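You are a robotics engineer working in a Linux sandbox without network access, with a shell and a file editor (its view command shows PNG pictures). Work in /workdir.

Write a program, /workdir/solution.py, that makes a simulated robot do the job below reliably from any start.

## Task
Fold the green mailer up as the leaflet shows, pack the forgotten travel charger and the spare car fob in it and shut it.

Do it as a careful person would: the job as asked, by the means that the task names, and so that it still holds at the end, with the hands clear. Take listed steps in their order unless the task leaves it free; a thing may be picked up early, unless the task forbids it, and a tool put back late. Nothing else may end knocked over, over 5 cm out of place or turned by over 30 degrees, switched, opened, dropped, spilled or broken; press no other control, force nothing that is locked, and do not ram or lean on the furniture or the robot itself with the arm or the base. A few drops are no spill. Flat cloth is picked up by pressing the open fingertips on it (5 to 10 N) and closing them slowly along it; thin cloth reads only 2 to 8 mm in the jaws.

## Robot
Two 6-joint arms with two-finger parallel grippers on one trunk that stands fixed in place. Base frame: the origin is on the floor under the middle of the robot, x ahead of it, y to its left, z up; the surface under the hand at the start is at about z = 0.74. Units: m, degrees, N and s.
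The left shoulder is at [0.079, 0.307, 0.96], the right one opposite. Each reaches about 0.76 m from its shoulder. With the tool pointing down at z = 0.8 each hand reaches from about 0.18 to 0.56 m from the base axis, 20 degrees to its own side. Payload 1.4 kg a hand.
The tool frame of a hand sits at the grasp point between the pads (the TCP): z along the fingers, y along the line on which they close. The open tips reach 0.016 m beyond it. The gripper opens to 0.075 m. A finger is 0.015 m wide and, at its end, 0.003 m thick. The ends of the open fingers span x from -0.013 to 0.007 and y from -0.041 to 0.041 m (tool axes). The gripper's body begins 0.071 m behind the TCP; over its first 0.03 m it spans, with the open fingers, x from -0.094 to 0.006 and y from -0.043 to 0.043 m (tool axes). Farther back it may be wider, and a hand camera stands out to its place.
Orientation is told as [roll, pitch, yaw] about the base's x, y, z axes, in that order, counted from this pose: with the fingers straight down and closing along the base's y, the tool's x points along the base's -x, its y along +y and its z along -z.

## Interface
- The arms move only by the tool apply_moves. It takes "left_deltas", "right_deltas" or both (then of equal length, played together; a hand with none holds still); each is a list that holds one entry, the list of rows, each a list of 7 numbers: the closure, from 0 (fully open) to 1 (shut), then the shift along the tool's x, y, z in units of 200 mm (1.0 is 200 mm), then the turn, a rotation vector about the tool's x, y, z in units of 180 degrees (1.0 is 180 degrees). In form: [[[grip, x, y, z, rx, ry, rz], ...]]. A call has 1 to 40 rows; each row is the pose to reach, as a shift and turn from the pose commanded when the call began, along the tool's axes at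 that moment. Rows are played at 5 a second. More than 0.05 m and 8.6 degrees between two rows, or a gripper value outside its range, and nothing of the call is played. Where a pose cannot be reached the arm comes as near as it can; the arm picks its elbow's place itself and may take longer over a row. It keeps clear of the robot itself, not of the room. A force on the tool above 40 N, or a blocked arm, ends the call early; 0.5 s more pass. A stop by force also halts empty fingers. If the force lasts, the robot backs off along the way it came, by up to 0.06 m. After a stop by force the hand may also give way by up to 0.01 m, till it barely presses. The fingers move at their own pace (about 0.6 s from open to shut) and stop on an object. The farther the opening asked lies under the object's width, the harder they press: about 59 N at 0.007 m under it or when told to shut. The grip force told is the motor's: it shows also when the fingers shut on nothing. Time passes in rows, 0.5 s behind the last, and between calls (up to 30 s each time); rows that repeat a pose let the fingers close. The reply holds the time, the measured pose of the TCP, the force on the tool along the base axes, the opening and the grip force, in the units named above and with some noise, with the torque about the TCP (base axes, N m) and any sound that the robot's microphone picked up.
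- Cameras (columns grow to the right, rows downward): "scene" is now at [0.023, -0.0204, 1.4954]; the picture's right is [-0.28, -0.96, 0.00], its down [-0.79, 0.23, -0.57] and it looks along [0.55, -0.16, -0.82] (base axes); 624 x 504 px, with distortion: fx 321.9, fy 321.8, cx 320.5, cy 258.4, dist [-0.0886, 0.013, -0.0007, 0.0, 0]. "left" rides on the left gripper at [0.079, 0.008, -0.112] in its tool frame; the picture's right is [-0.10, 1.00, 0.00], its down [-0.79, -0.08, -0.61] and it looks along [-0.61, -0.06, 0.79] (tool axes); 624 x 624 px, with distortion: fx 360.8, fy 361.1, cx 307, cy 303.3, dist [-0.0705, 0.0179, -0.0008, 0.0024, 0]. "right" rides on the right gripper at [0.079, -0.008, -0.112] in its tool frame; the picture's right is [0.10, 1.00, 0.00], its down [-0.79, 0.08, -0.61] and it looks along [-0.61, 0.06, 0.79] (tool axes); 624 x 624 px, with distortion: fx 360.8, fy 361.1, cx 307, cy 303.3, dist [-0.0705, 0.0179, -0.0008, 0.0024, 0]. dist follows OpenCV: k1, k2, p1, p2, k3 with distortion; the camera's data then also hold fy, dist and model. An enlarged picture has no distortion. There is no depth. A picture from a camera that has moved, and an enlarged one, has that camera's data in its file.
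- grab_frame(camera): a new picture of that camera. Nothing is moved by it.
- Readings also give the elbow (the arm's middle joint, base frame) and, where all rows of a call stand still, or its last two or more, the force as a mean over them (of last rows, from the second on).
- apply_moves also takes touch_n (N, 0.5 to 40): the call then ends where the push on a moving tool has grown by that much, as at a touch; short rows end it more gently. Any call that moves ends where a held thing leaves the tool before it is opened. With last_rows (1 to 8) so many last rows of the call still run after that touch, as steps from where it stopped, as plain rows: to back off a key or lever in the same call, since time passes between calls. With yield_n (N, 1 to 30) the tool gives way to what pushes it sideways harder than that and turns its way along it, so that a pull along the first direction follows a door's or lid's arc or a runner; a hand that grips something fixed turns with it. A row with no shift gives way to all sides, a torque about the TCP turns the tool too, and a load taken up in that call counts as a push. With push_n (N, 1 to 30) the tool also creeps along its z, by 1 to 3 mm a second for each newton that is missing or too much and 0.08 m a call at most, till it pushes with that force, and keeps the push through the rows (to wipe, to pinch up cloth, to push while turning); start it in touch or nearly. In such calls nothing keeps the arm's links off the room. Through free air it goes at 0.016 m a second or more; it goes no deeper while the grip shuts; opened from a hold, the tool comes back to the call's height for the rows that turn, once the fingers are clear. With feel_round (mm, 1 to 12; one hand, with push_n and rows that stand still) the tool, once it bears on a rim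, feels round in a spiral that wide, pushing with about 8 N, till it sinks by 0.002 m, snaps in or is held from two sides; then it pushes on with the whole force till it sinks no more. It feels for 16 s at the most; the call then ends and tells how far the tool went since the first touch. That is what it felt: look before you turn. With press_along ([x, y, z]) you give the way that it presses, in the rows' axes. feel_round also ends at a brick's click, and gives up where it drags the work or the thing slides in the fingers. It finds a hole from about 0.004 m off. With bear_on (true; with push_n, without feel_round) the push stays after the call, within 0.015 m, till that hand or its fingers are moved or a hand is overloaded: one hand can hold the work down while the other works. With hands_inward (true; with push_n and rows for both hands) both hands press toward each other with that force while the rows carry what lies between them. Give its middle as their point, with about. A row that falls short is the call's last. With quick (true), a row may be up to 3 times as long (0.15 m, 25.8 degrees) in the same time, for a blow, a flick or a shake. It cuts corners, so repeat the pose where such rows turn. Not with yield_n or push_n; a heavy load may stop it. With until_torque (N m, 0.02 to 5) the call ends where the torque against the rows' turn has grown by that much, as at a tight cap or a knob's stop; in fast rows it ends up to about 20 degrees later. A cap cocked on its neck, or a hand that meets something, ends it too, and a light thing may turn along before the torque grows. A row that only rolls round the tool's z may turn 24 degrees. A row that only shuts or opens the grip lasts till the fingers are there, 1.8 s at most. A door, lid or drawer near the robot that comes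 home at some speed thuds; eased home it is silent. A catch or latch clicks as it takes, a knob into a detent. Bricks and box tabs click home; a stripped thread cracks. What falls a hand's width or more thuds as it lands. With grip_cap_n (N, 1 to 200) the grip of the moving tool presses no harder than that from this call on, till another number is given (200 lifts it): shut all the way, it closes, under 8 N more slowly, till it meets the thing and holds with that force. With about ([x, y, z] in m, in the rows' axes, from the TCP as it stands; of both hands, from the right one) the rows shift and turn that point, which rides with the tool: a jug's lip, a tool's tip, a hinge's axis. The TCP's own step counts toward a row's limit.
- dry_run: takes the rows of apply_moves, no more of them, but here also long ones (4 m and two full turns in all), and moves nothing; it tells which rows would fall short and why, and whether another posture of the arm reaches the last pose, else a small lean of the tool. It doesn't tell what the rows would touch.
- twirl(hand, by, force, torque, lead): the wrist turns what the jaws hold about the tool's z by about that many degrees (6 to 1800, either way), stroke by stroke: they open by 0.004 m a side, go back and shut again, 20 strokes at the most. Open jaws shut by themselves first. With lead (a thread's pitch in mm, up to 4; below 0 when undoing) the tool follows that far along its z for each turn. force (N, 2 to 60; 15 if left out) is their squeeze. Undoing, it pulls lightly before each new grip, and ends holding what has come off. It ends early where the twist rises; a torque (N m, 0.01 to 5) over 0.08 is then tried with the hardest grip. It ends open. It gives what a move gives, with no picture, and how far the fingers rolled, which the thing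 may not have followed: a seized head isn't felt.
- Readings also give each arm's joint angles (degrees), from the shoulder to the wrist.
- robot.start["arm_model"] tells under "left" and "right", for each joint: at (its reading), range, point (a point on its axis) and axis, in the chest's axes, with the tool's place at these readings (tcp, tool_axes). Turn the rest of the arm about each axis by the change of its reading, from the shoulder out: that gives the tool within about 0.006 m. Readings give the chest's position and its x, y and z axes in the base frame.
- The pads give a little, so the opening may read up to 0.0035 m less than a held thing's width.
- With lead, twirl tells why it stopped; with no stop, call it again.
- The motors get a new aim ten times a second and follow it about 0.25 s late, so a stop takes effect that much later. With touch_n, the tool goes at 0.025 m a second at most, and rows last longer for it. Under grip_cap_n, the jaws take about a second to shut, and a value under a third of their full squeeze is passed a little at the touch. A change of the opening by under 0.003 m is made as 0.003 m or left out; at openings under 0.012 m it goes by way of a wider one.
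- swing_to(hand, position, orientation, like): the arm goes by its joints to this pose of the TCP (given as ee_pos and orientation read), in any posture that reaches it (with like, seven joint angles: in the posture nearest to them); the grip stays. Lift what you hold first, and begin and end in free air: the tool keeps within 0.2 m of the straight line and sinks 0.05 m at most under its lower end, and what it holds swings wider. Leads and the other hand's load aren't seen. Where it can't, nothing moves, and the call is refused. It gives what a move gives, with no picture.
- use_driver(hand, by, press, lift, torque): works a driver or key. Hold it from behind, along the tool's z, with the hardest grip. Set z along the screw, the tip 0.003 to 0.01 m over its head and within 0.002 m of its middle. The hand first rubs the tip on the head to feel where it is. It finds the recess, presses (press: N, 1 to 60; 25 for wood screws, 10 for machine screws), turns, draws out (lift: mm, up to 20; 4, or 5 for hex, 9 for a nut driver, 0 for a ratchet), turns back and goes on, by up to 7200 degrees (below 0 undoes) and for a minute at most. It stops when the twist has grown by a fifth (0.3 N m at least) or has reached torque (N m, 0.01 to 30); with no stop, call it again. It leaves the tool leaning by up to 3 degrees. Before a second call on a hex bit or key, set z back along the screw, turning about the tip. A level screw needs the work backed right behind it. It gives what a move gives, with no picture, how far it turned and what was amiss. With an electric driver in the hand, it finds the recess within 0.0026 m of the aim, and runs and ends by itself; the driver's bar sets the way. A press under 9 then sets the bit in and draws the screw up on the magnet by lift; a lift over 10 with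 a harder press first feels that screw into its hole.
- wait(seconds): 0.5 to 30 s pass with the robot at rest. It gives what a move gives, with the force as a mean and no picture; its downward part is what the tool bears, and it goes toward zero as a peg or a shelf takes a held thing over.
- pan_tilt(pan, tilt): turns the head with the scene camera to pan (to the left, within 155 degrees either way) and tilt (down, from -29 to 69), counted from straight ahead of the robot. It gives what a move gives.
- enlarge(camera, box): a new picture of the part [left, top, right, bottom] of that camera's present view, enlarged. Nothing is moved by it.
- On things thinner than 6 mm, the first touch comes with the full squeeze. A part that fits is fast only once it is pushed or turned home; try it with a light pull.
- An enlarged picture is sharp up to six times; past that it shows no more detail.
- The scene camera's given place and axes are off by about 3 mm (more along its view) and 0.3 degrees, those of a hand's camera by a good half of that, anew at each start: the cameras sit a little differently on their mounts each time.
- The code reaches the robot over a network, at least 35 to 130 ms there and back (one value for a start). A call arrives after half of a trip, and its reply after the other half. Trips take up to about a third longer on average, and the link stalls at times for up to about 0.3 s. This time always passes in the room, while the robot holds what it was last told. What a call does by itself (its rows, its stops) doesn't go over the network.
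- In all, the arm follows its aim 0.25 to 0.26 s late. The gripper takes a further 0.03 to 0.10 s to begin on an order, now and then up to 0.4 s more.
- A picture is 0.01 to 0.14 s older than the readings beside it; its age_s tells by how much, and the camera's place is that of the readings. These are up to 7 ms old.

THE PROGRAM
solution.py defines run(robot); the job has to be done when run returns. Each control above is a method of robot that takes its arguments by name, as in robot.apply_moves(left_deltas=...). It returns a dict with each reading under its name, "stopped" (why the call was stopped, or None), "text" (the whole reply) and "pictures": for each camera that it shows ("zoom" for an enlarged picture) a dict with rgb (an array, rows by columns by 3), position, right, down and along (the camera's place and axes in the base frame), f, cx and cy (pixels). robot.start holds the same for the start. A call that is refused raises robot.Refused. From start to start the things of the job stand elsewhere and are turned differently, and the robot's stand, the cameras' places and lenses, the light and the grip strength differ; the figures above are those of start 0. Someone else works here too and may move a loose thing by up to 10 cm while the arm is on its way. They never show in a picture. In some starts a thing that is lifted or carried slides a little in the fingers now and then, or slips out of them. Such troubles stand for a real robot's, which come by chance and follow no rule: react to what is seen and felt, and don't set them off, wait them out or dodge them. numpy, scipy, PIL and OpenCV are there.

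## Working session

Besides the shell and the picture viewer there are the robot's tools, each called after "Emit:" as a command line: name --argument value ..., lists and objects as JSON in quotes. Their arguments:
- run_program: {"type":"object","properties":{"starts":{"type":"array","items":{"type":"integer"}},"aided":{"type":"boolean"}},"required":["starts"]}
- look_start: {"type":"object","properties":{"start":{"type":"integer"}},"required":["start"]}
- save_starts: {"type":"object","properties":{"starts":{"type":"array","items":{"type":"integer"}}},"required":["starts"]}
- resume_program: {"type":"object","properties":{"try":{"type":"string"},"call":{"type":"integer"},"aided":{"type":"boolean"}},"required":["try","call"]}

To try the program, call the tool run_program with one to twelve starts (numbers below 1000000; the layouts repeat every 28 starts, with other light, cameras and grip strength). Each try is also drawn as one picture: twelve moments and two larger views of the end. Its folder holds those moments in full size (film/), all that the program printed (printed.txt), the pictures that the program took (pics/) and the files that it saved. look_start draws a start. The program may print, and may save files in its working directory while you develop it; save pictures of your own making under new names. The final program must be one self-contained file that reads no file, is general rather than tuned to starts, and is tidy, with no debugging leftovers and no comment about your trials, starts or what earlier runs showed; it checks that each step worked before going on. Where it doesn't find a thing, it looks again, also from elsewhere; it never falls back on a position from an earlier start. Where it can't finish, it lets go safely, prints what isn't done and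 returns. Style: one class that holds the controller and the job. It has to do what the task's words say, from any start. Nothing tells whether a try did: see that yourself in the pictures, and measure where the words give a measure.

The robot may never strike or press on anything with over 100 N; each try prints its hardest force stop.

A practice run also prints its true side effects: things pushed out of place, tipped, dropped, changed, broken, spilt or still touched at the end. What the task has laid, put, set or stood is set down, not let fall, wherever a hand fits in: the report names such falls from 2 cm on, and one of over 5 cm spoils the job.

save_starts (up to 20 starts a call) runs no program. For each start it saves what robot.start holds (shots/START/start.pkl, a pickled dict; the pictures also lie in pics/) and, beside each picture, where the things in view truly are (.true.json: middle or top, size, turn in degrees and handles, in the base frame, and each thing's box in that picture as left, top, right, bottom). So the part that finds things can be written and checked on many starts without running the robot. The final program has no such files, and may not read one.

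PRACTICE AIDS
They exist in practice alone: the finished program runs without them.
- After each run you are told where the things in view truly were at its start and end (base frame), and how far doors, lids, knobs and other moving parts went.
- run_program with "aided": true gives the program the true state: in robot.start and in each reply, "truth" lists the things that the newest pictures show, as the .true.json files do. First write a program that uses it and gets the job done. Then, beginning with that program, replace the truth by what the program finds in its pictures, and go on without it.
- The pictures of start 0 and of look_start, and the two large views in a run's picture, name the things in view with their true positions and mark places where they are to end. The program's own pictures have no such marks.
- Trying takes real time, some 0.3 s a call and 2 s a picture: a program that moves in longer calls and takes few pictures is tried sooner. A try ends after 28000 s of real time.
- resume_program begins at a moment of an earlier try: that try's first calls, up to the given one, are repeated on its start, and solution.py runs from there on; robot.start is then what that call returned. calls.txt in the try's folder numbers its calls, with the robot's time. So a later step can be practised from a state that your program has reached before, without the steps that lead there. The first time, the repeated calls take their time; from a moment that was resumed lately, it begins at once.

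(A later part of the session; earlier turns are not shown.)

```bash
cd /workdir && cat src/a_head.py src/b_arms.py
```

```text
"""Fold the green mailer, pack the travel charger and the car fob in it and shut it.

Lengths are in mm, angles in degrees and forces in N. Paths are given in the mailer's frame (u to
its right, v toward the lid, z up from the table). Each is written for the right hand and is
mirrored when the left hand runs it.
"""
import re
from collections import namedtuple

import cv2
import numpy as np
from scipy.ndimage import map_coordinates
from scipy.optimize import least_squares
from scipy.spatial.transform import Rotation

HANDS = ("left", "right")
OTHER = {"left": "right", "right": "left"}
SIDE = {"left": -1, "right": 1}
U, V, UP = np.eye(3)
TABLE = 740.0
AHEAD = {"x": 0.0, "y": 0.0, "yaw": -90.0}  # the frame of a mailer that faces the robot from its foot

TIP = 16.0  # the fingertips lie this far beyond the TCP
PALM = (6, 0, -71)  # the edge of the gripper's body between the fingers' roots, on the camera's side
OPEN = 75.0
FULL_GRIP, ITEM_GRIP, LIGHT_GRIP = 200, 25, 8
HEAD_TILT = 60
JOINTS = [0, 1, 3, 4, 5, 6]  # the entries of a joint reading that belong to real joints
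STIFFNESS = 1000 * np.array([75, 75, 70, 10.5, 11, 10])  # of these joints, in N mm per radian

CARD = 3.0
HALF_WIDTH, HALF_DEPTH, WALL, RIM, LID, TUCK = 96.2, 57.5, 67.1, 6.9, 111.7, 59.7
ITEMS = {"charger": (50, 42, 20), "fob": (74, 36, 17)}

# A waypoint: `point` of the tool is to be `at` a place and to push there with `force`.
Way = namedtuple("Way", "at axes gap point force", defaults=(0.0, (0, 0, TIP), (0, 0, 0)))
Hold = namedtuple("Hold", "hand part way frame")
Step = namedtuple("Step", "what action ranges test tries", defaults=({}, None, 3))

# Poses (u, v, z and the arguments of `tool`) from which the hands' cameras look at the flat mailer.
FIRST_SIGHTS = ((140, 380, 84, -60), (140, 400, 84, 0), (160, 380, 84, -90, 0, 35), (120, 420, 104, -50, 25),
                (140, 320, 84, -100))
SECOND_SIGHTS = ((200, 390, 70, -90, 0, 55), (170, 400, 120, 0, 30), (110, 380, 110, -90, 25))


def vec(*values):
    return np.array(values, float)


def unit(vector):
    return vector / np.maximum(np.linalg.norm(vector, axis=-1, keepdims=True), 1e-9)


def wrap(angle):
    return (angle + 180) % 360 - 180


def heading(angle):
    return vec(np.cos(np.radians(angle)), np.sin(np.radians(angle)), 0)


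def bearing(vector):
    return np.degrees(np.arctan2(vector[1], vector[0]))


def spin(axis, angle=1.0):
    """The matrix that turns about `axis` by `angle` times the axis' length."""
    return cv2.Rodrigues(np.radians(angle) * np.asarray(axis, float))[0]


def turn_of(matrix):
    return np.degrees(Rotation.from_matrix(matrix).as_rotvec())


def tool(camera, lean=0.0, tilt=0.0, toward=0.0):
    """Fingers down with the camera on bearing `camera`; the hand leans toward the camera by
    `lean` and then toward the bearing `toward` by `tilt`."""
    upright = np.column_stack([heading(camera), heading(camera - 90), -UP])
    return spin(heading(toward + 90), tilt) @ spin(heading(camera + 90), lean) @ upright


def shifted(way, *offset):
    """The waypoint moved by an offset and without its push."""
    return way._replace(at=way.at + vec(*offset), force=(0, 0, 0))


def backed(way, distance):
    """The waypoint drawn back along the fingers."""
    return shifted(way, *(-distance * way.axes[:, 2]))


def turned(way, matrix, centre):
    return way._replace(at=matrix @ (way.at - vec(*centre)) + centre, axes=matrix @ way.axes)


def mirrored(way):
    world, hand = vec(-1, 1, 1), vec(1, -1, 1)
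    return Way(world * way.at, world[:, None] * way.axes * hand, way.gap, hand * way.point,
               world * way.force)


def along_chain(direction, hinge, lengths, angles, distance):
    """The point at a distance along the outer face of panels that are folded up one after the other
    from a hinge of the base, and the inward normal there."""
    point, slope = hinge * direction + CARD / 2 * UP, 0.0
    for length, angle in zip((*lengths, np.inf), angles):
        slope += np.radians(angle)
        point = point + min(distance, length) * (np.cos(slope) * direction + np.sin(slope) * UP)
        distance -= length
        if distance <= 0:
            break
    inward = np.cos(slope) * UP - np.sin(slope) * direction
    return point - CARD / 2 * inward, inward


def sprung_back(bends):
    """The angles at which creases come to rest after they have been bent this far."""
    return 0.6 * (vec(*bends) - 11)


def on_lid(way, back, lid, tuck=0.0):
    """A waypoint given for an upright back wall, lid and tuck flap, moved along with their creases."""
    for angle, height in ((tuck, WALL + LID), (lid, WALL), (back - 90, 0)):
        way = turned(way, spin(U, angle), (0, HALF_DEPTH, CARD / 2 + height))
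    return way


def cut_pattern():
    """The mailer's panels: name -> (parent, point on the crease, direction away from it, outline)."""
    def both(half):
        return half + [(-u, v) for u, v in half[::-1]]

    panels = {
        "base": (None, None, None, both([(96.2, -57.5), (96.2, 57.5)])),
        "front": ("base", -57.5 * V, -V, both([(93, -123.1), (93, -57.5)])),
        "back": ("base", 57.5 * V, V, both([(93, 57.5), (93, 124.6)])),
        "lid": ("back", 124.6 * V, V, both([(84.8, 124.6), (84.8, 236.3)])),
        "tuck": ("lid", 236.3 * V, V, both([(80, 236.3), (80, 276), (77, 286), (70, 293), (60, 296)])),
    }
    ear = [(93, 60.5), (142.5, 60.5), (145.8, 64), (145.8, 107.5), (121, 121), (93, 122.5)]
    flaps = {
        "front ear": ("front", [(u, -v) for u, v in ear[::-1]]),
        "back ear": ("back", ear),
        "wing": ("lid", [(84.8, 126.5), (95, 127.5), (105, 132), (115, 139.5), (125, 150), (134, 161),
                         (142.3, 173.5), (142.3, 208.5), (84.8, 228.5)]),
        "outer": ("base", [(96.2, -58.5), (163.3, -58.5), (163.3, 58.5), (96.2, 58.5)]),
        "rim": ("{} outer", [(163.3, -54.7), (170.2, -54.7), (170.2, 54.7), (163.3, 54.7)]),
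        "inner": ("{} rim", [(170.2, -54.7), (234.5, -51.5), (234.5, 51.5), (170.2, 54.7)]),
    }
    for hand, sign in SIDE.items():
        for name, (parent, outline) in flaps.items():
            panels[f"{hand} {name}"] = (parent.format(hand), sign * outline[0][0] * U, sign * U,
                                        [(sign * u, v) for u, v in outline[::sign]])
    return {name: (*panel[:3], np.array([(u, v, 0.0) for u, v in panel[3]]))
            for name, panel in panels.items()}


PANELS = cut_pattern()
CREASES = [name for name in PANELS if name != "base"]
CAMERA_SHIFT, CAMERA_TURN = ("dx", "dy", "dz"), ("rx", "ry", "rz")
LABEL = np.array([(-58, 145, 0), (58, 145, 0), (58, 219, 0), (-58, 219, 0)]) - CARD / 2 * UP  # outside the lid

SHOULDER = vec(307, 79, 220)
REST = Way(vec(490, 290, 200), tool(-90))
LID_CORNER = Way(vec(58, HALF_DEPTH, 164), tool(0, 45))
FRONT_WALL = Way(vec(30, -HALF_DEPTH, 43), tool(0, 35))
BEHIND_BOX = Way(vec(160, 100, 120), tool(0, 45))
SIDE_VIEW = Way(vec(186, -30, 258), tool(0, 42))

# The stages in which a side is rolled in. Each entry holds the angles of its parts, then the hand's tilt
# and lean, the gap of the jaws and their push.
SIDE_PARTS = ("outer", "rim", "inner")
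ROLL = ((((15, 6, 6), 60, 0, 0, 0.3), ((35, 10, 10), 60, 10, 0, 0.5), ((55, 18, 15), 50, 26, 0, 0.7)),
        (((75, 28, 24), 35, 40, 35, 0.8), ((88, 38, 34), 20, 45, 75, 1)),
        (((90, 46, 44), 12, 46, 75, 1.1), ((90, 57, 55), 8, 47, 75, 1.3)),
        (((90, 68, 66), 4, 47, 55, 1.5), ((90, 80, 78), 0, 47, 32, 1.5)))
# The stages in which the tuck flap is pushed in: the angles of the lid and the flap, the near finger's distance
# from the crease, the hand's push on the flap, the jaws' gap, and the far finger's push down on the lid.
TUCK_PUSHES = ((49, 73, 48, 1.3), (54, 84, 48, 2), (52, 97, 43, 2.6, 62), (50, 111, 38, 2.8, 46, 0.3),
               (56, 111, 38, 1.8, 46, 1.2), (63, 111, 37, 1, 46, 2.2), (70, 110, 34, 0.6, 43, 2.8))
DOUBLED = {"front ear": 90, "back ear": 90, "outer": 90, "rim": 82, "inner": 98}


class MailerJob:
    """The two-arm controller, the eyes and the steps of the job."""

    def __init__(self, robot):
        self.robot = robot
        self.reading = robot.start
        self.arms = {hand: self.arm_model(robot.start, hand) for hand in HANDS}
        self.command = {hand: (*self.read_pose(hand), OPEN) for hand in HANDS}
        self.posture = {hand: self.arms[hand]["at"] for hand in HANDS}
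        self.errors = {hand: np.zeros(15) for hand in HANDS}  # joints, stand, camera shift and turn
        self.sightings = {hand: [] for hand in HANDS}
        self.held = None  # the Hold by which one hand keeps the mailer in place for the other
        self.loads = {}  # hand -> the waypoint at which it took the item that it carries
        self.clicks = 0
        self.wood = {}
        self.marks = self.edge_marks()
        grid = np.meshgrid(np.arange(100, 900, 4.0), np.arange(-720, 720, 4.0), indexing="ij")
        self.cells = np.dstack([*grid, np.full_like(grid[0], TABLE)])
        self.overview = self.room = self.front_edge = self.back_limit = None
        self.mailer = self.goal = self.lid_hand = None
        self.rolled = set()  # the sides whose inner wall has been rolled in
        self.fixed = set()  # the creases that are out of sight and no longer move

    # ------------------------------------------------------------------ arms

    def call(self, name, **arguments):
        try:
            reply = getattr(self.robot, name)(**arguments)
        except self.robot.Refused as refusal:
            raise RuntimeError(f"{name} was refused: {refusal}") from None
        if "left_ee_pos" in reply:
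            self.reading = reply
        for line in reply.get("text", "").splitlines():
            if line.startswith("heard"):
                self.clicks += line.count("click")
        return reply

    @staticmethod
    def arm_model(start, hand):
        model = start["arm_model"][hand]
        chest_axes, chest = np.array(start["chest axes"]), vec(*start["chest position"])
        limits = np.array(model["range"], float)[JOINTS]
        limits[2, 1] -= 7  # a fully folded elbow brings the forearm onto the upper arm
        return {
            "at": np.array(model["at"])[JOINTS],
            "limits": limits,
            "points": 1000 * (np.array(model["point"])[JOINTS] @ chest_axes + chest),
            "axes": unit(np.array(model["axis"])[JOINTS] @ chest_axes),
            "tcp": 1000 * (model["tcp"] @ chest_axes + chest),
            "tool": Rotation.from_matrix((model["tool_axes"] @ chest_axes).T).as_matrix(),
        }

    def forward(self, hand, joints):
        """The TCP, the tool's axes and the Jacobian (per radian) at these joint angles."""
        arm = self.arms[hand]
        turn, shift, points, axes = np.eye(3), np.zeros(3), [], []
        for point, axis, change in zip(arm["points"], arm["axes"], joints - arm["at"]):
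            points.append(turn @ point + shift)
            axes.append(turn @ axis)
            step = spin(axis, change)
            shift, turn = shift + turn @ (point - step @ point), turn @ step
        tcp = turn @ arm["tcp"] + shift
        return tcp, turn @ arm["tool"], np.hstack([np.cross(axes, tcp - np.array(points)), axes]).T

    def inverse(self, hand, tcp, axes):
        """Joint angles for a pose, and how many degrees they keep from their limits (below 0: out of reach)."""
        weights = vec(1, 1, 1, 200, 200, 200)
        limits = self.arms[hand]["limits"]
        for joints in (self.posture[hand], vec(0, 30, 85, 40, 90, 0)):
            for _ in range(40):
                reached, reached_axes, jacobian = self.forward(hand, joints)
                miss = weights * np.r_[tcp - reached, np.radians(turn_of(axes @ reached_axes.T))]
                if np.linalg.norm(miss) < 0.02:
                    break
                jacobian = weights[:, None] * jacobian
                step = np.degrees(np.linalg.solve(jacobian.T @ jacobian + 10 * np.eye(6), jacobian.T @ miss))
                joints = joints + step * min(1, 20 / np.abs(step).max())
            margin = min((joints - limits[:, 0]).min(), (limits[:, 1] - joints).min())
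            if np.linalg.norm(miss) < 1 and margin > -10:
                return joints, margin
        return joints, -99

    def read_pose(self, hand):
        axes = Rotation.from_euler("xyz", self.reading[f"{hand}_orientation"], degrees=True).as_matrix()
        return 1000 * vec(*self.reading[f"{hand}_ee_pos"]), axes * (-1, 1, -1)

    def read_joints(self, hand):
        return self.inverse(hand, *self.read_pose(hand))[0]

    def width(self, hand):
        return 1000 * self.reading[f"{hand}_grip_width"]

    def site(self):
        """The mailer's frame, turned by quarter turns so that v points away from the robot."""
        return dict(self.mailer, yaw=(self.mailer["yaw"] + 45) % 90 - 135)

    def placed(self, hand, way, frame=None):
        """A waypoint of a frame (the site's if none is given), told in the frame AHEAD."""
        frame = frame or self.site()
        turn = spin(UP, SIDE[hand] * wrap(frame["yaw"] + 90))
        return way._replace(at=turn @ way.at + (-SIDE[hand] * frame["y"], frame["x"], 0),
                            axes=turn @ way.axes, force=turn @ way.force)

    def plan(self, hand, way):
        """The joint angles to ask for so that the soft arm truly gets to a waypoint of the frame AHEAD
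        and pushes as told there, and their margin to the limits."""
        way, to_base = mirrored(way) if hand == "left" else way, spin(UP, -90)
        axes, force = to_base @ way.axes, to_base @ way.force
        lever, errors = axes @ way.point, self.errors[hand]
        joints, margin = self.inverse(hand, to_base @ way.at + TABLE * UP - lever - errors[6:9], axes)
        torques = self.forward(hand, joints)[2].T @ np.r_[force, np.cross(lever, force)]
        joints = joints - errors[:6] + np.degrees(torques / STIFFNESS)
        limits = self.arms[hand]["limits"]
        return joints, margin if margin == -99 else min((joints - limits[:, 0]).min(),
                                                        (limits[:, 1] - joints).min())

    def joints_for(self, hand, way):
        """The joint angles for a waypoint of the frame AHEAD. At the end of its reach the hand leans a little."""
        axis = unit(np.cross(SHOULDER - way.at, way.axes[:, 2]))
        for lean in (0, 4, -4, 8, -8, 12, -12, 16):
            joints, margin = self.plan(hand, way._replace(axes=spin(axis, lean) @ way.axes))
            if margin > 1:
                return joints
        raise RuntimeError(f"the {hand} hand cannot reach a place on its path")

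    def where(self, hand, point=(0, 0, TIP), frame=None):
        """The waypoint at which the hand truly is."""
        errors, to_ahead = self.errors[hand], spin(UP, 90)
        tcp, axes, _ = self.forward(hand, self.read_joints(hand) + errors[:6])
        point = vec(*point) * (1, SIDE[hand], 1)
        way = Way(to_ahead @ (tcp + errors[6:9] + axes @ point - TABLE * UP), to_ahead @ axes,
                  self.command[hand][2], point)
        way = mirrored(way) if hand == "left" else way
        origin = self.placed(hand, Way(np.zeros(3), np.eye(3)), frame)
        return way._replace(at=(way.at - origin.at) @ origin.axes, axes=origin.axes.T @ way.axes)

    def move(self, paths, speed=180, frame=None, **manner):
        """Runs the hands' paths together, waypoint for waypoint."""
        goals = {}
        for hand, path in paths.items():
            goals[hand] = []
            for way in path + path[-1:] * (max(map(len, paths.values())) - len(path)):
                joints = self.posture[hand] = self.joints_for(hand, self.placed(hand, way, frame))
                goals[hand].append((*self.forward(hand, joints)[:2], way.gap))
        self.play(goals, speed, **manner)

    def rows_through(self, goals, speed, glide):
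        """Cuts the way through commanded poses (TCP, axes, gap) into rows. The jaws go to each pose's gap
        at once, or on the way there with `glide`."""
        rows = {hand: [self.command[hand]] for hand in goals}
        for leg in zip(*goals.values()):
            starts = [rows[hand][-1] for hand in goals]
            turns = [turn_of(start[1].T @ goal[1]) for start, goal in zip(starts, leg)]
            count = int(np.ceil(max(1, *(np.linalg.norm(turn) / min(8, speed / 10) for turn in turns),
                                    *(5 * np.linalg.norm(goal[0] - start[0]) / speed
                                      for start, goal in zip(starts, leg)))))
            for hand, start, goal, turn in zip(goals, starts, leg, turns):
                rows[hand] += [(start[0] + share * (goal[0] - start[0]), start[1] @ spin(turn, share),
                                start[2] + (share if glide else 1) * (goal[2] - start[2]))
                               for share in np.arange(1, count + 1) / count]
        return {hand: rows[hand][1:] for hand in goals}

    def deltas(self, rows, count):
        """The first rows of each hand in the form that the robot takes."""
        arguments = {}
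        for hand in rows:
            origin, axes, _ = self.command[hand]
            arguments[f"{hand}_deltas"] = [[
                np.r_[np.clip(1 - gap / OPEN, 0, 1), (tcp - origin) @ axes / 200,
                      turn_of(axes.T @ turn) / 180].tolist() for tcp, turn, gap in rows[hand][:count]]]
        return arguments

    def play(self, goals, speed, squeeze=FULL_GRIP, glide=False, partly=False):
        """Moves through commanded poses as far as they are in reach; with `partly` that is enough. Card that
        was caught between the fingers and comes free stops a call, but not the move."""
        rows, freed = self.rows_through(goals, speed, glide), 0
        while any(rows.values()):
            short = re.findall(r"fall short: rows? (\d+)", self.call("dry_run", **self.deltas(rows, 40))["text"])
            count = min(map(int, short), default=41) - 1
            stop = count and self.call("apply_moves", grip_cap_n=squeeze, **self.deltas(rows, count))["stopped"]
            if stop:
                row = int(re.search(r"row (\d+)|$", stop)[1] or count) - 1
                self.command.update({hand: (*self.read_pose(hand), rows[hand][row][2]) for hand in rows})
                freed += 1
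                if "left the tool" not in stop or self.loads or freed > 3:
                    raise RuntimeError(f"a move was cut short: {stop}")
                rows = self.rows_through({hand: rows[hand][row:] for hand in rows}, speed, glide)
                continue
            if count:
                self.command.update({hand: rows[hand][:count][-1] for hand in rows})
                rows = {hand: rows[hand][count:] for hand in rows}
            if short:
                if partly:
                    return
                raise RuntimeError("a pose on the way is out of reach")

    def wait(self, seconds):
        self.call("wait", seconds=seconds)

    def feel_table(self, hand, way):
        """Takes the height at which a fingertip bears on the table as that waypoint's true height."""
        self.errors[hand][8] -= np.clip(self.where(hand, way.point).at[2] - way.at[2], -6, 6)

    def stand_by(self, *hands, camera=0):
        """Brings hands that are in free air beside the mailer, out of the camera's way."""
        way = Way(vec(270, 375, 175), tool(camera, 30 + camera / 4.5))
        self.move({hand: [way] for hand in hands or HANDS}, 230, AHEAD)

    def rest(self):
        """Brings both hands from free air to the sides, so that the whole table is in view."""
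        self.move(dict.fromkeys(HANDS, [REST]), 230, AHEAD)

    def settle(self, hand):
        """Swings a hand to its rest, which also makes the commanded pose known exactly."""
        joints = self.posture[hand] = self.plan(hand, REST)[0]
        tcp, axes, _ = self.forward(hand, joints)
        orientation = Rotation.from_matrix(axes * (-1, 1, -1)).as_euler("xyz", degrees=True)
        self.call("swing_to", hand=hand, position=(tcp / 1000).tolist(), orientation=orientation.tolist(),
                  like=np.insert(joints, 2, 0).tolist())
        self.command[hand] = (tcp, axes, self.command[hand][2])

    def put_back(self, hand):
        """Sets an item that is still in the hand down where it was taken."""
        source, here = self.loads[hand], self.where(hand, frame=AHEAD)
        if self.width(hand) > 25:
            rise = 100 - here.at[2] if here.at[2] > 40 or here.at[0] < 120 else 0
            try:
                self.move({hand: [shifted(here, 0, 0, rise), shifted(source, 0, 0, 16 + rise)]}, 150, AHEAD, squeeze=ITEM_GRIP)
                self.set_down(hand, source, AHEAD)
            except RuntimeError as trouble:
                print(f"while putting an item back, {trouble}")
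        self.loads.pop(hand, None)

    def retreat(self, hand):
        """Takes the load off a hand, opens it, and draws it back along its fingers, up and aside."""
        def go(*poses):
            try:
                self.play({hand: poses}, 150, squeeze=LIGHT_GRIP, partly=True)
            except RuntimeError as trouble:
                print(f"while drawing back, {trouble}")
            return self.command[hand][0]

        (tcp, axes), gap = self.read_pose(hand), self.command[hand][2]
        go((tcp, axes, gap), (tcp, axes, gap))
        if gap < self.width(hand) - 1:
            gap = min(OPEN, self.width(hand) + 25)
        go(*[(tcp, axes, gap)] * 3)
        if abs(tcp[1]) < 250 or tcp[2] < TABLE + 160:
            x, y, z = go((tcp - 70 * axes[:, 2], axes, gap))
            x, y, z = go((vec(min(x, 430), y, max(z, TABLE + (275 if abs(y) < 190 else 130))), axes, gap))
            go((vec(max(x, 350), -SIDE[hand] * max(280, -SIDE[hand] * y), z), axes, gap))

    def withdraw(self):
        """Lets go and takes both hands, from wherever they are, back to their rest; a holding hand goes last."""
        hands = (OTHER[self.held.hand], self.held.hand) if self.held else HANDS
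        self.held = None
        for hand in hands:
            if hand in self.loads:
                self.put_back(hand)
            self.retreat(hand)
            self.settle(hand)

    # ------------------------------------------------------------------ calibration

    def true_camera(self, hand, errors, joints, mount):
        """Place and axes (as rows) of a hand's camera, given its nominal mount in the tool's frame."""
        tcp, axes, _ = self.forward(hand, joints + errors[:6])
        return (tcp + errors[6:9] + axes @ (mount[0] + errors[9:12]),
                mount[1] @ (axes @ spin(errors[12:])).T)

    def hand_view(self, hand):
        """A picture of a hand's camera with the place that it truly has, as far as that is known."""
        picture = self.call("grab_frame", camera=hand)["pictures"][hand]
        tcp, axes = self.read_pose(hand)
        joints = self.read_joints(hand)
        mount = ((1000 * vec(*picture["position"]) - tcp) @ axes,
                 np.array([picture["right"], picture["down"], picture["along"]]) @ axes)
        place, rows = self.true_camera(hand, self.errors[hand], joints, mount)
        picture = dict(picture, position=place / 1000, right=rows[0], down=rows[1], along=rows[2])
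        return dict(self.take_view(hand, picture), joints=joints, mount=mount)

    def sight_blank(self, hand):
        """Works out from the flat mailer where a hand's camera is, and notes that."""
        view = self.hand_view(hand)
        state = {**self.mailer, **dict.fromkeys(CAMERA_SHIFT + CAMERA_TURN, 0.0)}
        if len(self.sightings[hand]) < 3:
            state = self.scan(view, state, {**dict.fromkeys(CAMERA_TURN, (-10, 10)),
                                            **dict.fromkeys(CAMERA_SHIFT, (-25, 25))})
        spread = {**dict.fromkeys(CAMERA_SHIFT, 20), **dict.fromkeys(CAMERA_TURN, 6)}
        for _ in range(2):
            state, covariance, support = self.refine(view, state, spread)
        if sum(support.values()) > 60:
            seen = self.adjusted(view, state)
            noise = covariance + np.diag(np.repeat([1.2, 0.3], 3) ** 2)
            self.sightings[hand].append((view["joints"], view["mount"], seen["place"], seen["axes"],
                                         np.linalg.inv(np.linalg.cholesky(noise))))

    def fit_errors(self, hand):
        """Fits the arm's errors to all sightings. Returns each sighting's misfit in units of its noise."""
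        spread = np.repeat([2.5, 3.0, 6.0, 1.5, 0.2], 3)

        def misses(scaled):
            parts = []
            for joints, mount, place, axes, weight in self.sightings[hand]:
                model_place, model_axes = self.true_camera(hand, scaled * spread, joints, mount)
                parts.append(weight @ np.r_[place - model_place, turn_of(axes.T @ model_axes)])
            return np.concatenate(parts + [scaled])

        fit = least_squares(misses, self.errors[hand] / spread, loss="soft_l1", f_scale=2)
        self.errors[hand] = fit.x * spread
        return np.sqrt(np.mean(fit.fun[:-15].reshape(-1, 6) ** 2, axis=1))

    def calibrate(self, poses):
        """Shows the flat mailer to both hand cameras from these poses and learns the arms' errors."""
        frame = dict(AHEAD, y=np.clip(self.mailer["y"], -90, 50))
        before, known = self.mailer, ({hand: self.sightings[hand][:] for hand in HANDS}, dict(self.errors))
        for u, v, z, *attitude in poses:
            self.move(dict.fromkeys(HANDS, [Way(vec(u, v, z), tool(*attitude))] * 3), 230, frame)
            for hand in HANDS:
                self.sight_blank(hand)
                if self.sightings[hand]:
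                    self.fit_errors(hand)
        self.stand_by(camera=-90)
        self.look()
        if any(np.greater(self.apart(before), (4, 1.5))):
            self.sightings, self.errors = known
            raise RuntimeError("the mailer has been moved")
        for hand in HANDS:
            if self.sightings[hand]:
                misfit = self.fit_errors(hand)
                self.sightings[hand] = [s for s, m in zip(self.sightings[hand], misfit) if m < 2.5]
            if len(self.sightings[hand]) < 4:
                raise RuntimeError(f"the {hand} hand's camera did not make out the mailer")
            self.fit_errors(hand)
```

```bash
cd /workdir && cat src/e_fold.py
```

```text
    # ------------------------------------------------------------------ the flat mailer

    def drag(self):
        """One stroke of two pressing fingertips that takes the flat mailer toward its goal."""
        mailer, turn = self.mailer, wrap(self.goal["yaw"] - self.mailer["yaw"])
        forward_reach = max(np.vstack(self.outlines(dict(mailer, x=0, yaw=yaw)))[:, 0].max()
                            for yaw in mailer["yaw"] + np.linspace(0, np.clip(turn, -45, 45), 5))
        start = vec(mailer["x"], mailer["y"], 0) + 12 * heading(mailer["yaw"] + 90)
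        end = vec(min(self.goal["x"], self.back_limit - 15 - forward_reach), self.goal["y"], 0)
        shift = end + 12 * heading(self.goal["yaw"] + 90) - start
        slack = 25 / max(np.linalg.norm(shift) + 1.8 * abs(turn), 10)  # the fingers travel a little in vain
        stroke_turn, stroke_shift = (1.45 + slack) * turn, (1.05 + slack) * shift
        gain = min(1, 62 / (abs(stroke_turn) + 1e-6), 120 / (np.linalg.norm(stroke_shift) + 1e-6))
        frames = [dict(zip("xy", start + share * gain * stroke_shift), yaw=(share - 0.5) * gain * stroke_turn - 90)
                  for share in np.linspace(0, 1, 5)]
        strokes = {}
        for hand in HANDS:
            points = [self.placed(hand, Way(vec(104, 0, CARD), np.eye(3)), frame).at for frame in frames]
            for tilt, toward in ((20, 0), *((tilt, bearing(SHOULDER - points[2])) for tilt in (20, 33, 46))):
                strokes[hand] = [Way(point, tool(-90, 0, tilt, toward), force=3.5 * unit(point - last) - 7 * UP)
                                 for point, last in zip(points, points[:1] + points)]
                if min(self.plan(hand, way)[1] for way in strokes[hand] + [shifted(strokes[hand][0], 0, 0, 50)]) > 6:
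                    break
        self.move({hand: [shifted(stroke[0], 0, 0, 50)] for hand, stroke in strokes.items()}, 230, AHEAD)
        self.move({hand: [shifted(stroke[0], 0, 0, 9), *stroke, stroke[-1]._replace(force=-3.5 * UP),
                          shifted(stroke[-1], 0, 0, 20)] for hand, stroke in strokes.items()}, 65, AHEAD)
        self.move({hand: [shifted(stroke[-1], 80, 0, 80)] for hand, stroke in strokes.items()}, 230, AHEAD)
        self.mailer = dict(mailer, x=mailer["x"] + gain * shift[0], y=mailer["y"] + gain * shift[1],
                           yaw=mailer["yaw"] + 0.8 * gain * turn)
        self.relocate()

    def pry(self, hand, edge, roll):
        """Kinks up a flat flap that ends at u = edge: one finger pins the card behind the crease, the
        other grips the edge, and the hand rolls."""
        def edge_finger(u, z, force=(0, 0, 0), tilt=10):
            return Way(vec(u, 0, z), tool(-90, 0, tilt), OPEN, (0, -OPEN / 2, TIP), force)

        def pinning_finger(tilt, gap, width, force):
            return Way(vec(edge - 76.5, 0, CARD), tool(-90, 0, tilt), gap, (0, width / 2 + 1.5, TIP), force)

        landing = edge_finger(edge + 8, 0, -2 * UP)
        self.move({hand: [edge_finger(edge + 8, 30)]}, 230)
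        self.move({hand: [edge_finger(edge + 8, 6), landing]}, 60)
        self.feel_table(hand, landing)
        self.move({hand: [edge_finger(edge + 8, 0, -0.8 * UP), edge_finger(edge - 1, 0, -0.8 * UP - U)]}, 50)
        edge = self.where(hand, landing.point).at[0]
        press = -27 * UP - 1.2 * U
        self.move({hand: [edge_finger(edge, 0, -1.5 * UP - 1.2 * U, 4.2), pinning_finger(4.2, OPEN, OPEN, press)]}, 80)
        self.move({hand: [pinning_finger(4.2, 0, OPEN, press)]}, squeeze=LIGHT_GRIP)
        gripped = width = self.width(hand)
        if gripped > 55:
            edge += 74 - gripped
            self.move({hand: [pinning_finger(-roll * 74 / gripped, 0, gripped - 2, -27 * UP)]}, 60, squeeze=LIGHT_GRIP)
            width = self.width(hand)
        tilt = -13 if gripped > 55 else 4
        self.move({hand: [pinning_finger(tilt - 1, 0, width, -27 * UP), pinning_finger(tilt, OPEN, width, -13 * UP),
                          shifted(pinning_finger(tilt, OPEN, OPEN, 0), 4, 0, 20)]}, 60, squeeze=LIGHT_GRIP)
        self.stand_by(hand, camera=-90)

    def wedge(self, hand, flap, edge, v=0):
        """Slides the shut fingers under a kinked-up flap that ends at u = edge."""
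        rise = np.clip(self.mailer[flap] / 2 - 2, 2, 4.5)
        landing = Way(vec(edge + 14, v, 2.5), tool(-90, 0, 55), force=-1.5 * UP)
        self.move({hand: [shifted(landing, 0, 0, 45)]}, 230)
        self.move({hand: [shifted(landing, 0, 0, 7.5), landing]}, 60)
        self.feel_table(hand, landing)
        self.move({hand: [shifted(landing, 0, 0, rise), shifted(landing, -29, 0, rise)]}, 45)

    def pin_base(self, hand, way, force):
        self.move({hand: [shifted(way, 0, 0, 40)]}, 200)
        self.move({hand: [shifted(way, 0, 0, 9), way, way._replace(force=-force * UP)]}, 80)

    @staticmethod
    def behind_wall(angles, distance, tilt, force=0.0, v=0):
        """Shut fingers that push on a wall of the mailer that lies sideways, or on the lid beyond it."""
        at, inward = along_chain(U, HALF_DEPTH, (WALL, LID), angles, distance)
        return Way(at + v * V, tool(-90, 0, tilt), force=force * inward)

    def overbend_wall(self, hand, tilts, distance, v=0):
        """Pushes a wall far past upright and keeps it there, so that it springs back to about upright."""
        def pushes(angles, effort):
            return [self.behind_wall([angle], distance, np.interp(angle, list(tilts), list(tilts.values())),
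                                     effort * np.interp(angle, (15, 50, 70, 147), (0.3, 1.5, 2.5, 5.7)), v)
                    for angle in angles]

        self.move({hand: pushes(tilts, 1)}, 80)
        self.wait(9)
        self.move({hand: pushes((125, 100, 75, 55), 0)}, 100)

    def raise_back_wall(self):
        """Lifts the lid till the fingers fit behind the back wall, and folds that."""
        hand, holder = self.lid_hand, OTHER[self.lid_hand]
        pin = Way(vec(30, 0, CARD), tool(-90, 0, 53))

        def free(u, z, tilt, lean=0):
            return Way(vec(u, 0, z), tool(-90, lean, tilt))

        self.pin_base(holder, pin, 15)
        if self.mailer["back"] < 28:
            self.wedge(hand, "tuck", HALF_DEPTH + WALL + LID + TUCK)
            self.move({hand: [self.behind_wall((3, 3, 14), 222, 62, 0.3), self.behind_wall((10, 9, 15), 212, 72, 0.4),
                              free(222, 74, 80, 8), free(190, 78, 80, 4)]}, 100)
            self.move({hand: [self.behind_wall((40, 20), 156, 78, 0.6), self.behind_wall((60, 25), 162, 74, 0.8),
                              self.behind_wall((80, 30), 168, 70, 1)]}, 120)
            approach = [self.behind_wall((55, 20), 160, 72), self.behind_wall((32, 6), 150, 78)]
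        else:
            approach = [free(310, 60, 70)]
        self.move({hand: approach + [free(150, 50, 77), free(108, 19, 71)]}, 120)
        self.overbend_wall(hand, {35: 72, 50: 74, 70: 70, 90: 60, 110: 54, 125: 49, 147: 45}, 52)
        self.move({hand: [free(170, 60, 65), free(240, 90, 55)],
                   holder: [shifted(pin, 0, 0, 27), shifted(pin, 30, 0, 60)]}, 200)
        self.stand_by(camera=-90)

    @staticmethod
    def over_lid():
        """The way by which the hand on the lid's side gets over the standing lid to the base."""
        return [Way(vec(200, -20, 210), tool(-90, 20, 25)), Way(vec(170, -30, 268), tool(-90, 35, 10)),
                Way(vec(10, -30, 268), tool(-90, 35)), Way(vec(10, -20, 150), tool(-90, 40))]

    def raise_front_wall(self):
        hand, holder = OTHER[self.lid_hand], self.lid_hand
        pin = Way(vec(15, -10, 7), tool(-90, 35))
        self.move({holder: self.over_lid()}, 230)
        self.pin_base(holder, pin, 11)
        self.wedge(hand, "front", HALF_DEPTH + WALL, -16)
        self.overbend_wall(hand, {15: 58, 30: 62, 50: 62, 70: 60, 90: 56, 110: 54, 125: 52, 147: 50}, 54, -16)
        self.move({hand: [Way(vec(160, -20, 80), tool(-90, 0, 45))], holder: [shifted(pin, -5, 0, 35)]}, 150)
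        self.move({holder: self.over_lid()[::-1]}, 230)
        self.stand_by(camera=-90)

    def turn_round(self):
        """Takes the mailer by its front wall and turns it to face the robot."""
        self.release()
        if abs(wrap(self.mailer["yaw"] + 90)) > 45:
            self.move({self.lid_hand: self.over_lid()[:3]}, 230)
        self.hold(self.lid_hand, "front wall")

    # ------------------------------------------------------------------ holding the mailer

    def holds_card(self, hand):
        """Whether the jaws have shut on card. They are given more time if they are still wide."""
        if self.width(hand) > 11:
            self.wait(1)
        return 0.8 < self.width(hand) < 14

    def pinch(self, hand, way, frame=None):
        self.move({hand: [way._replace(gap=0)] * 4}, frame=frame)
        if not self.holds_card(hand):
            raise RuntimeError(f"the {hand} hand missed its hold on the mailer")
        return way._replace(gap=0)

    def pinch_front_wall(self, hand):
        """Pinches the front wall, leaning out a little so that its ears swing clear of the side walls."""
        def at(slope):
            return turned(FRONT_WALL, spin(U, 90 - slope), (0, -HALF_DEPTH, CARD / 2))._replace(gap=52)

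        found = at(self.mailer["front"])._replace(axes=FRONT_WALL.axes)
        self.move({hand: [shifted(found, 0, 0, 110), found]}, 150, self.mailer)
        return self.pinch(hand, at(88 if self.rolled else 86), self.mailer)

    def pinch_lid(self, hand):
        """Pinches the lid's top corner and stands the back wall up by it."""
        found = on_lid(LID_CORNER, self.mailer["back"], self.mailer["lid"])._replace(axes=LID_CORNER.axes, gap=66)
        upright = on_lid(LID_CORNER, 88 if self.rolled else 86, 1)._replace(gap=66)
        self.move({hand: [shifted(backed(upright, 85), 50, -20, 0), backed(found, 80), found, upright]})
        return self.pinch(hand, upright)

    def draw_to_goal(self, hand, way):
        """Slides the mailer to its goal by a part that the hand pinches."""
        frames = [self.toward_goal(share) for share in np.linspace(0, 1, 7)]
        self.move({hand: [self.placed(hand, shifted(way, 0, 0, 1), frame) for frame in frames]}, 75, AHEAD)
        self.mailer = frames[-1]

    def hold(self, hand, part):
        """Has a hand pinch a part of the mailer and press it onto the table, at its goal if it has strayed."""
        if self.held and self.held[:2] == (hand, part):
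            return
        self.release()
        if part == "lid" and not self.near_goal(25, 8):
            self.hold("left" if self.mailer["y"] > 0 else "right", "front wall")
            self.release()
        way = self.pinch_lid(hand) if part == "lid" else self.pinch_front_wall(hand)
        if part != "lid" and not self.near_goal(8, 3):
            self.draw_to_goal(hand, way)
        self.move({hand: [way._replace(force=-6 * UP)] * 2}, 70)
        self.held = Hold(hand, part, self.where(hand)._replace(force=-6 * UP), self.site())
        self.look()

    def let_go(self, hand, part, squeeze=FULL_GRIP):
        """Takes the load off a hand that pinches the mailer, opens it and draws it back."""
        here = self.where(hand)._replace(gap=0)
        opened = here._replace(gap=50 if part == "lid" else 34)
        clear = backed(opened, 90) if part == "lid" else shifted(opened, 0, 0, 75)
        self.move({hand: [here, here, opened, opened, opened, clear]}, squeeze=squeeze)
        self.stand_by(hand)

    def release(self):
        if self.held:
            held, self.held = self.held, None
            self.let_go(held.hand, held.part)
            self.look()

    # ------------------------------------------------------------------ ears and side walls

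    def overbend_flap(self, hand, hinge, facing, reach, top, effort):
        """Pushes an upright flap round its crease to the angle `top` and keeps it there. `facing` is 1
        for a flap at the back and -1 for one at the front."""
        def push(angle, force=0.0, distance=0.0):
            outward = heading(facing * (90 - angle))
            at = hinge + (reach + angle / 14) * heading(-facing * angle) + (5.5 + distance) * outward
            axes = tool(-90, 0.4 * max(angle - 70, 0), 60) if facing > 0 else tool(0, 47)
            return Way(at, axes, force=-force * outward)

        ready = push(0, distance=14)
        approach = ((75, 0, 35), (30, 0, 8)) if facing > 0 else ((60, 0, 75), (10, 0, 60))
        path = [Way(vec(270, -15, 175), tool(-90, 10))] * (facing > 0)
        self.move({hand: path + [shifted(ready, *offset) for offset in approach] + [ready]}, 210)
        self.move({hand: [push(angle, effort + angle / 70) for angle in (0, 30, 60, 90, 115, top)]}, 90)
        self.wait(5)
        self.move({hand: [push(115), push(90), push(65), shifted(push(65), 70, 0, 35)]}, 160)
        self.stand_by(hand, camera=-90 if facing > 0 else 0)

    def fold_ear(self, hand, wall, extra):
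        self.hold(OTHER[hand], "lid" if wall == "back" else "front wall")
        facing = 1 if wall == "back" else -1
        hinge = vec(93, facing * (HALF_DEPTH + 22 / np.tan(np.radians(self.mailer[wall]))), 22)
        self.overbend_flap(hand, hinge, facing, 30, 146 + 4 * facing + extra, 0)

    @staticmethod
    def behind_side(angles, tilt, lean, gap, force, clear=0.0):
        """The inner finger pushing near the end of the side's inner wall, the other one outside."""
        at, inward = along_chain(U, HALF_WIDTH, (WALL, RIM), angles, WALL + RIM + 51)
        axes = tool(-90, lean, tilt)
        thickness = 3 if inward @ axes[:, 1] > 0 else 0
        return Way(at + 0.55 * lean * V - clear * inward, axes, gap, (5 if lean else 0, gap / 2 + thickness, TIP),
                   force * inward)

    def get_under_side(self, hand):
        """Has the holding hand tip the box a little, so that the fingers can slide under a flat side."""
        holder, _, held, frame = self.held
        under = Way(vec(218, 0, 10), tool(-90, 0, 55))
        self.move({holder: [turned(shifted(held, 0, 0, 0), spin(V, 4.5), HALF_WIDTH * U)]}, 80, frame)
        self.move({hand: [shifted(under, 37, 0, 30)]}, 200)
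        self.move({hand: [shifted(under, 34, 0, 1), under]}, 80)
        self.move({holder: [held]}, 80, frame)

    def stand_side_up(self, hand, outer):
        """Stands up a side that has sprung open with its inner wall already bent in. The outer finger does that,
        so that the inner wall keeps clear of the ears."""
        def outside(angle, tilt, lean, force=0.0, gap=OPEN, clear=0.0):
            at, inward = along_chain(U, HALF_WIDTH, (), (angle,), 52)
            return Way(at + 0.55 * lean * V - clear * inward, tool(-90, lean, tilt), gap, (5, -gap / 2, TIP),
                       force * inward)

        ready = outside(outer, 62, 20, clear=10)
        self.move({hand: [shifted(backed(ready, 70), 15, 0, 25), backed(ready, 70), ready]})
        self.move({hand: [outside(max(outer, 70), 48, 34, 1.2), outside(91, 34, 44, 2), outside(91, 14, 47, 2, 58),
                          self.behind_side((90, 57, 55), 8, 47, 55, 1.3)]}, 70, glide=True)

    def roll_side(self, hand):
        """Stands a side up, rolls its inner wall over the ears and presses it home."""
        holder = OTHER[hand]
        self.hold(holder, "lid")
        names = [f"{hand} {part}" for part in SIDE_PARTS]
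        found = vec(*map(self.mailer.get, names)) if self.mailer[names[0]] < 80 else vec(90, 80, 95)
        stages = [stage for stage in ROLL if sum(stage[-1][0]) > found.sum() + 10] or ROLL[-1:]
        if found[0] < 14:
            self.get_under_side(hand)
        elif found[0] < 80 and found[1] + found[2] > 78:
            self.stand_side_up(hand, found[0])
            stages = ROLL[-1:]
        else:
            ready = self.behind_side(found, *stages[0][0][1:-1], 0, 10)
            self.move({hand: [shifted(backed(ready, 70), 15, 0, 25), backed(ready, 70), ready]})
        for stage in stages:
            path = [self.behind_side(np.maximum(angles, found), *manner) for angles, *manner in stage]
            self.mailer.update(zip(names, np.maximum(found, sprung_back(stage[-1][0]))))
            self.move({hand: path}, np.interp(sum(stage[0][0]), (30, 180), (100, 60)), glide=True)
            if np.linalg.norm(self.where(hand, path[-1].point).at - path[-1].at) > 18:
                raise RuntimeError("the side wall jams")
        stand_up = spin(U, 89.5 - self.mailer["back"])
        self.move({holder: [turned(self.held.way, stand_up, (0, HALF_DEPTH, 0))]}, 60, self.held.frame)
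        self.mailer.update(zip(names, sprung_back((90, 80, 112))))
        self.press_rim(hand)
        self.rolled.add(hand)
        self.fixed.update(f"{hand} {part}" for part in DOUBLED)
        self.mailer.update({f"{hand} {part}": angle for part, angle in DOUBLED.items()}, front=88, back=88)
        self.let_go(hand, "double wall", LIGHT_GRIP)

    def press_rim(self, hand):
        """Squeezes the double wall shut, and leans on its rim with the palm till both tabs have clicked home."""
        squeezing = self.behind_side((90, 90, 90), 0, 47, 9, 0)._replace(gap=0)
        for force in (19, 22, 25, 25, 25, 25):
            self.move({hand: [squeezing] * 2})
            if not self.holds_card(hand):
                raise RuntimeError("the side wall does not close")
            palm = Way(self.where(hand, PALM).at * (1, 1, 0) + 70 * UP, tool(-90, 48), 0, PALM)
            self.move({hand: [palm._replace(force=-share * force * UP) for share in (0, 0, 0.4, 1, 1, 1)]}, 60,
                      squeeze=5, partly=True)
            if self.clicks < 2:
                self.move({hand: [palm, shifted(palm, 0, 0, 10)._replace(gap=20)]}, 80, squeeze=5)
            if self.clicks >= 2:
                return
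        raise RuntimeError("the tabs do not click home")

    # ------------------------------------------------------------------ the lid

    def bend_wing(self, hand, extra):
        self.hold(OTHER[hand], "lid")
        self.overbend_flap(hand, vec(84.8, HALF_DEPTH, 134), 1, 35, 153 + extra, 1.3)

    def kink_tuck(self, hand):
        """Pinches the tuck flap and rolls it forward, as far as the wings allow."""
        flap = Way(vec(55, HALF_DEPTH, 202), tool(0, 65))

        def at(angle, gap=0, force=(0, 0, 0)):
            return on_lid(flap, 90, -angle / 30, angle)._replace(gap=gap, force=force)

        self.release()
        start = on_lid(flap, self.mailer["back"], self.mailer["lid"], self.mailer["tuck"])._replace(gap=50)
        self.move({hand: [backed(start, 100), start]}, 180)
        self.pinch(hand, start)
        self.move({hand: [at(angle, 0, V - 6 * UP) for angle in (15, 40, 60, 84)]}, 100)
        self.wait(5)
        if not self.holds_card(hand):
            raise RuntimeError("the tuck flap has slipped out of the fingers")
        self.move({hand: [at(62), at(45), at(45, 30), at(45, 30), backed(at(45, 30), 70)]}, 120)
        self.mailer["tuck"] = 46.0
        self.stand_by(hand)

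    @staticmethod
    def on_tuck(lid, tuck, distance, force=0.0, clear=0.0):
        """A fingertip that pushes on the tuck flap's face at a distance from its crease."""
        at, inward = along_chain(V, HALF_DEPTH, (WALL, LID), (90, lid, tuck), WALL + LID + distance)
        axes = tool(0, 40, np.interp(lid + tuck, (70, 160), (0, 30)), -90)
        return Way(at - (4.5 + clear) * inward, axes, force=force * inward)

    @staticmethod
    def on_tuck_edge(lid, tuck, force=0.0, clear=0.0):
        """The fingers' slanted ridge that pushes the tuck flap's free edge toward the lid's hinge."""
        at = along_chain(V, HALF_DEPTH, (WALL, LID), (90, lid, tuck), WALL + LID + TUCK)[0]
        axes = tool(-90, np.interp(tuck, (47, 65, 90, 120), (14, 16, 23, 32)))
        radius = at - (0, HALF_DEPTH, WALL + CARD / 2)
        push = 100 * np.cross(U, radius) / (radius @ radius) - force * unit(radius)
        return Way(at - clear * axes @ unit(vec(-1, 0, 1)), axes, 0, (-16.3, 0, TIP - 11.3), push * (force > 0))

    @staticmethod
    def backstop(force=0.0, clear=0.0, height=0.0):
        """A fingertip behind the back wall that keeps the box from sliding."""
        return Way(vec(-10, 63.5 + clear, 48 + height), tool(0, 53, 14, 90), force=-force * V)

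    def set_backstop(self, hand):
        self.move({hand: [BEHIND_BOX, self.backstop(0, 31, 20), self.backstop(0, 11), self.backstop()]}, 200)

    def clear_backstop(self, hand):
        self.move({hand: [self.backstop(0, 20), self.backstop(0, 31, 40), BEHIND_BOX]}, 200)
        self.stand_by()

    def train_lid(self, hand):
        """Swings the lid down once, so that it stays half shut with the wings inside."""
        def pushes(first, last):
            return [self.on_tuck(lid, tuck + lid / 14, 24, lid / 40) for lid in np.linspace(first, last, 4)]

        stop, start, tuck = OTHER[hand], self.mailer["lid"], self.mailer["tuck"]
        ready = self.on_tuck(start, tuck, 24, clear=15)
        self.move({hand: [shifted(ready, 110, 0, 40), shifted(ready, 0, 0, 25), ready]}, 200)
        self.move({hand: pushes(start, 50)}, 80)
        self.set_backstop(stop)
        self.move({hand: pushes(50, 71), stop: [self.backstop(force) for force in (0, 0.3, 0.6, 1)]}, 80)
        self.wait(4)
        clear = self.on_tuck(37, tuck, 24, clear=35)
        self.move({hand: [self.on_tuck(55, tuck + 2, 24), self.on_tuck(37, tuck, 24), clear,
                          shifted(clear, 140, 0, 10)], stop: [self.backstop()]}, 150)
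        self.mailer["lid"] = 38.0
        self.clear_backstop(stop)

    def curl_tuck(self, hand):
        """Bends the tuck flap further by its edge, so that a push on its face no longer slips."""
        stop, lid, tuck = OTHER[hand], self.mailer["lid"], self.mailer["tuck"]
        ready = self.on_tuck_edge(lid, tuck, clear=14)
        self.move({hand: [shifted(ready, 150, 0, 40), shifted(ready, 0, 0, 30), ready]}, 200)
        self.set_backstop(stop)
        self.move({hand: [self.on_tuck_edge(lid, tuck + 2, 0.5), self.on_tuck_edge(lid, max(tuck + 5, 65), 1.8),
                          self.on_tuck_edge(lid - 2, 90, 2.5), self.on_tuck_edge(lid - 4, 122, 3.2)],
                   stop: [self.backstop(force) for force in (0, 0.5, 1, 1.8)]}, 60)
        self.wait(5)
        clear = self.on_tuck_edge(lid, 66, clear=20)
        self.move({hand: [self.on_tuck_edge(lid - 2, 90, 1), self.on_tuck_edge(lid, 66), clear,
                          shifted(clear, 0, 0, 25), shifted(clear, 150, 0, 40)], stop: [self.backstop()]}, 100)
        self.clear_backstop(stop)

    @staticmethod
    def astride_tuck(lid, tuck, distance, force=0.0, gap=OPEN, down=0.0, clear=0.0):
        """The near finger's pad that pushes on the tuck flap's face, with the far finger over the lid."""
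        at, inward = along_chain(V, HALF_DEPTH, (WALL, LID), (90, lid, tuck), WALL + LID + distance)
        axes = tool(0, 42, np.interp(lid + tuck, (125, 160, 180), (11, 14, 31)), -90)
        return Way(at - clear * inward, axes, gap, (5, gap / 2, TIP), force * inward - down * UP)

    def tuck_in(self, hand):
        """Pushes the tuck flap in high over the front wall, and then the lid down till the flap stays inside.
        The finger slides toward the crease at first. The arm gives way, so each stage's lag is made up for."""
        stop, start = OTHER[hand], (self.mailer["lid"], self.mailer["tuck"], 51)
        ready = self.astride_tuck(*start, clear=35)
        self.move({hand: [shifted(ready, 150, 0, 20), ready, self.astride_tuck(*start, clear=8)]}, 200)
        self.set_backstop(stop)
        lag = np.zeros(3)
        for stage in ((*start, 0.5), *TUCK_PUSHES):
            way = self.astride_tuck(*stage)
            self.move({hand: [way._replace(at=way.at + lag)], stop: [self.backstop(0.9 * stage[3])]}, 55, glide=True)
            slid = max(self.where(stop).at[1] - self.backstop().at[1], 0) * V
            miss = (way.at + slid - self.where(hand, way.point).at) * (V + UP)
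            lag = np.clip(lag + 0.8 * miss, -11, 11)
        eased = shifted(self.astride_tuck(69, 102, 34, gap=50), *slid)
        clear = shifted(eased, 0, -14, 6)._replace(gap=OPEN, point=(5, OPEN / 2, TIP))
        self.move({hand: [eased._replace(force=0.5 * V - 1.5 * UP), clear, shifted(clear, 0, 0, 65), shifted(clear, 150, 0, 80)],
                   stop: [self.backstop(0, slid[1])]}, 100, glide=True)
        self.clear_backstop(stop)

    def draw_nearer(self):
        """Pushes a box that has been shoved away or askew back, with a fingertip of each hand behind it."""
        def behind(clear=0.0, height=0.0):
            return shifted(self.backstop(0, clear, height), 65, 0, 0)

        beside = BEHIND_BOX._replace(at=vec(160, 75, 100))
        goal = dict(self.goal, x=min(self.goal["x"], self.mailer["x"] - 10), y=self.mailer["y"])
        self.move(dict.fromkeys(HANDS, [beside, behind(22, 15), behind(8)]), 200)
        self.move(dict.fromkeys(HANDS, [behind()] * 2), 60, goal)
        self.mailer.update(goal)
        self.move(dict.fromkeys(HANDS, [behind(20), behind(25, 25), beside]), 200)
        self.stand_by()

    def press_lid(self, hand):
        def on_top(lid, force=0.0, clear=0.0):
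            at, inward = along_chain(V, HALF_DEPTH, (WALL,), (90, lid), WALL + 88)
            return Way(at - (3.5 + clear) * inward, tool(0, 38), force=force * inward)

        lid = self.mailer["lid"]
        self.move({hand: [shifted(on_top(lid, clear=40), 110, 0, 10), on_top(lid, clear=25)]}, 200)
        self.move({hand: [on_top(lid), on_top(max(lid, 78), 3), on_top(90, 5), on_top(91, 8)]}, 60)
        self.wait(7)
        self.move({hand: [on_top(90), on_top(90, clear=70)]}, 150)
        self.stand_by(hand)

    def work_on_lid(self, hand):
        """Does the next thing that the lid needs on its way down."""
        if self.mailer["lid"] < 30:
            return self.train_lid(hand)
        if self.mailer["x"] > 436 or (self.mailer["x"] > 375 and self.apart(self.goal)[1] > 11):
            return self.draw_nearer()
        if self.mailer["lid"] < 76:
            self.look_from_side(OTHER[hand])
        lid, tuck = self.mailer["lid"], self.mailer["tuck"]
        if lid > 73 or (lid > 57 and tuck > 96):
            return self.press_lid(hand)
        return self.curl_tuck(hand) if tuck < 59 else self.tuck_in(hand)
```

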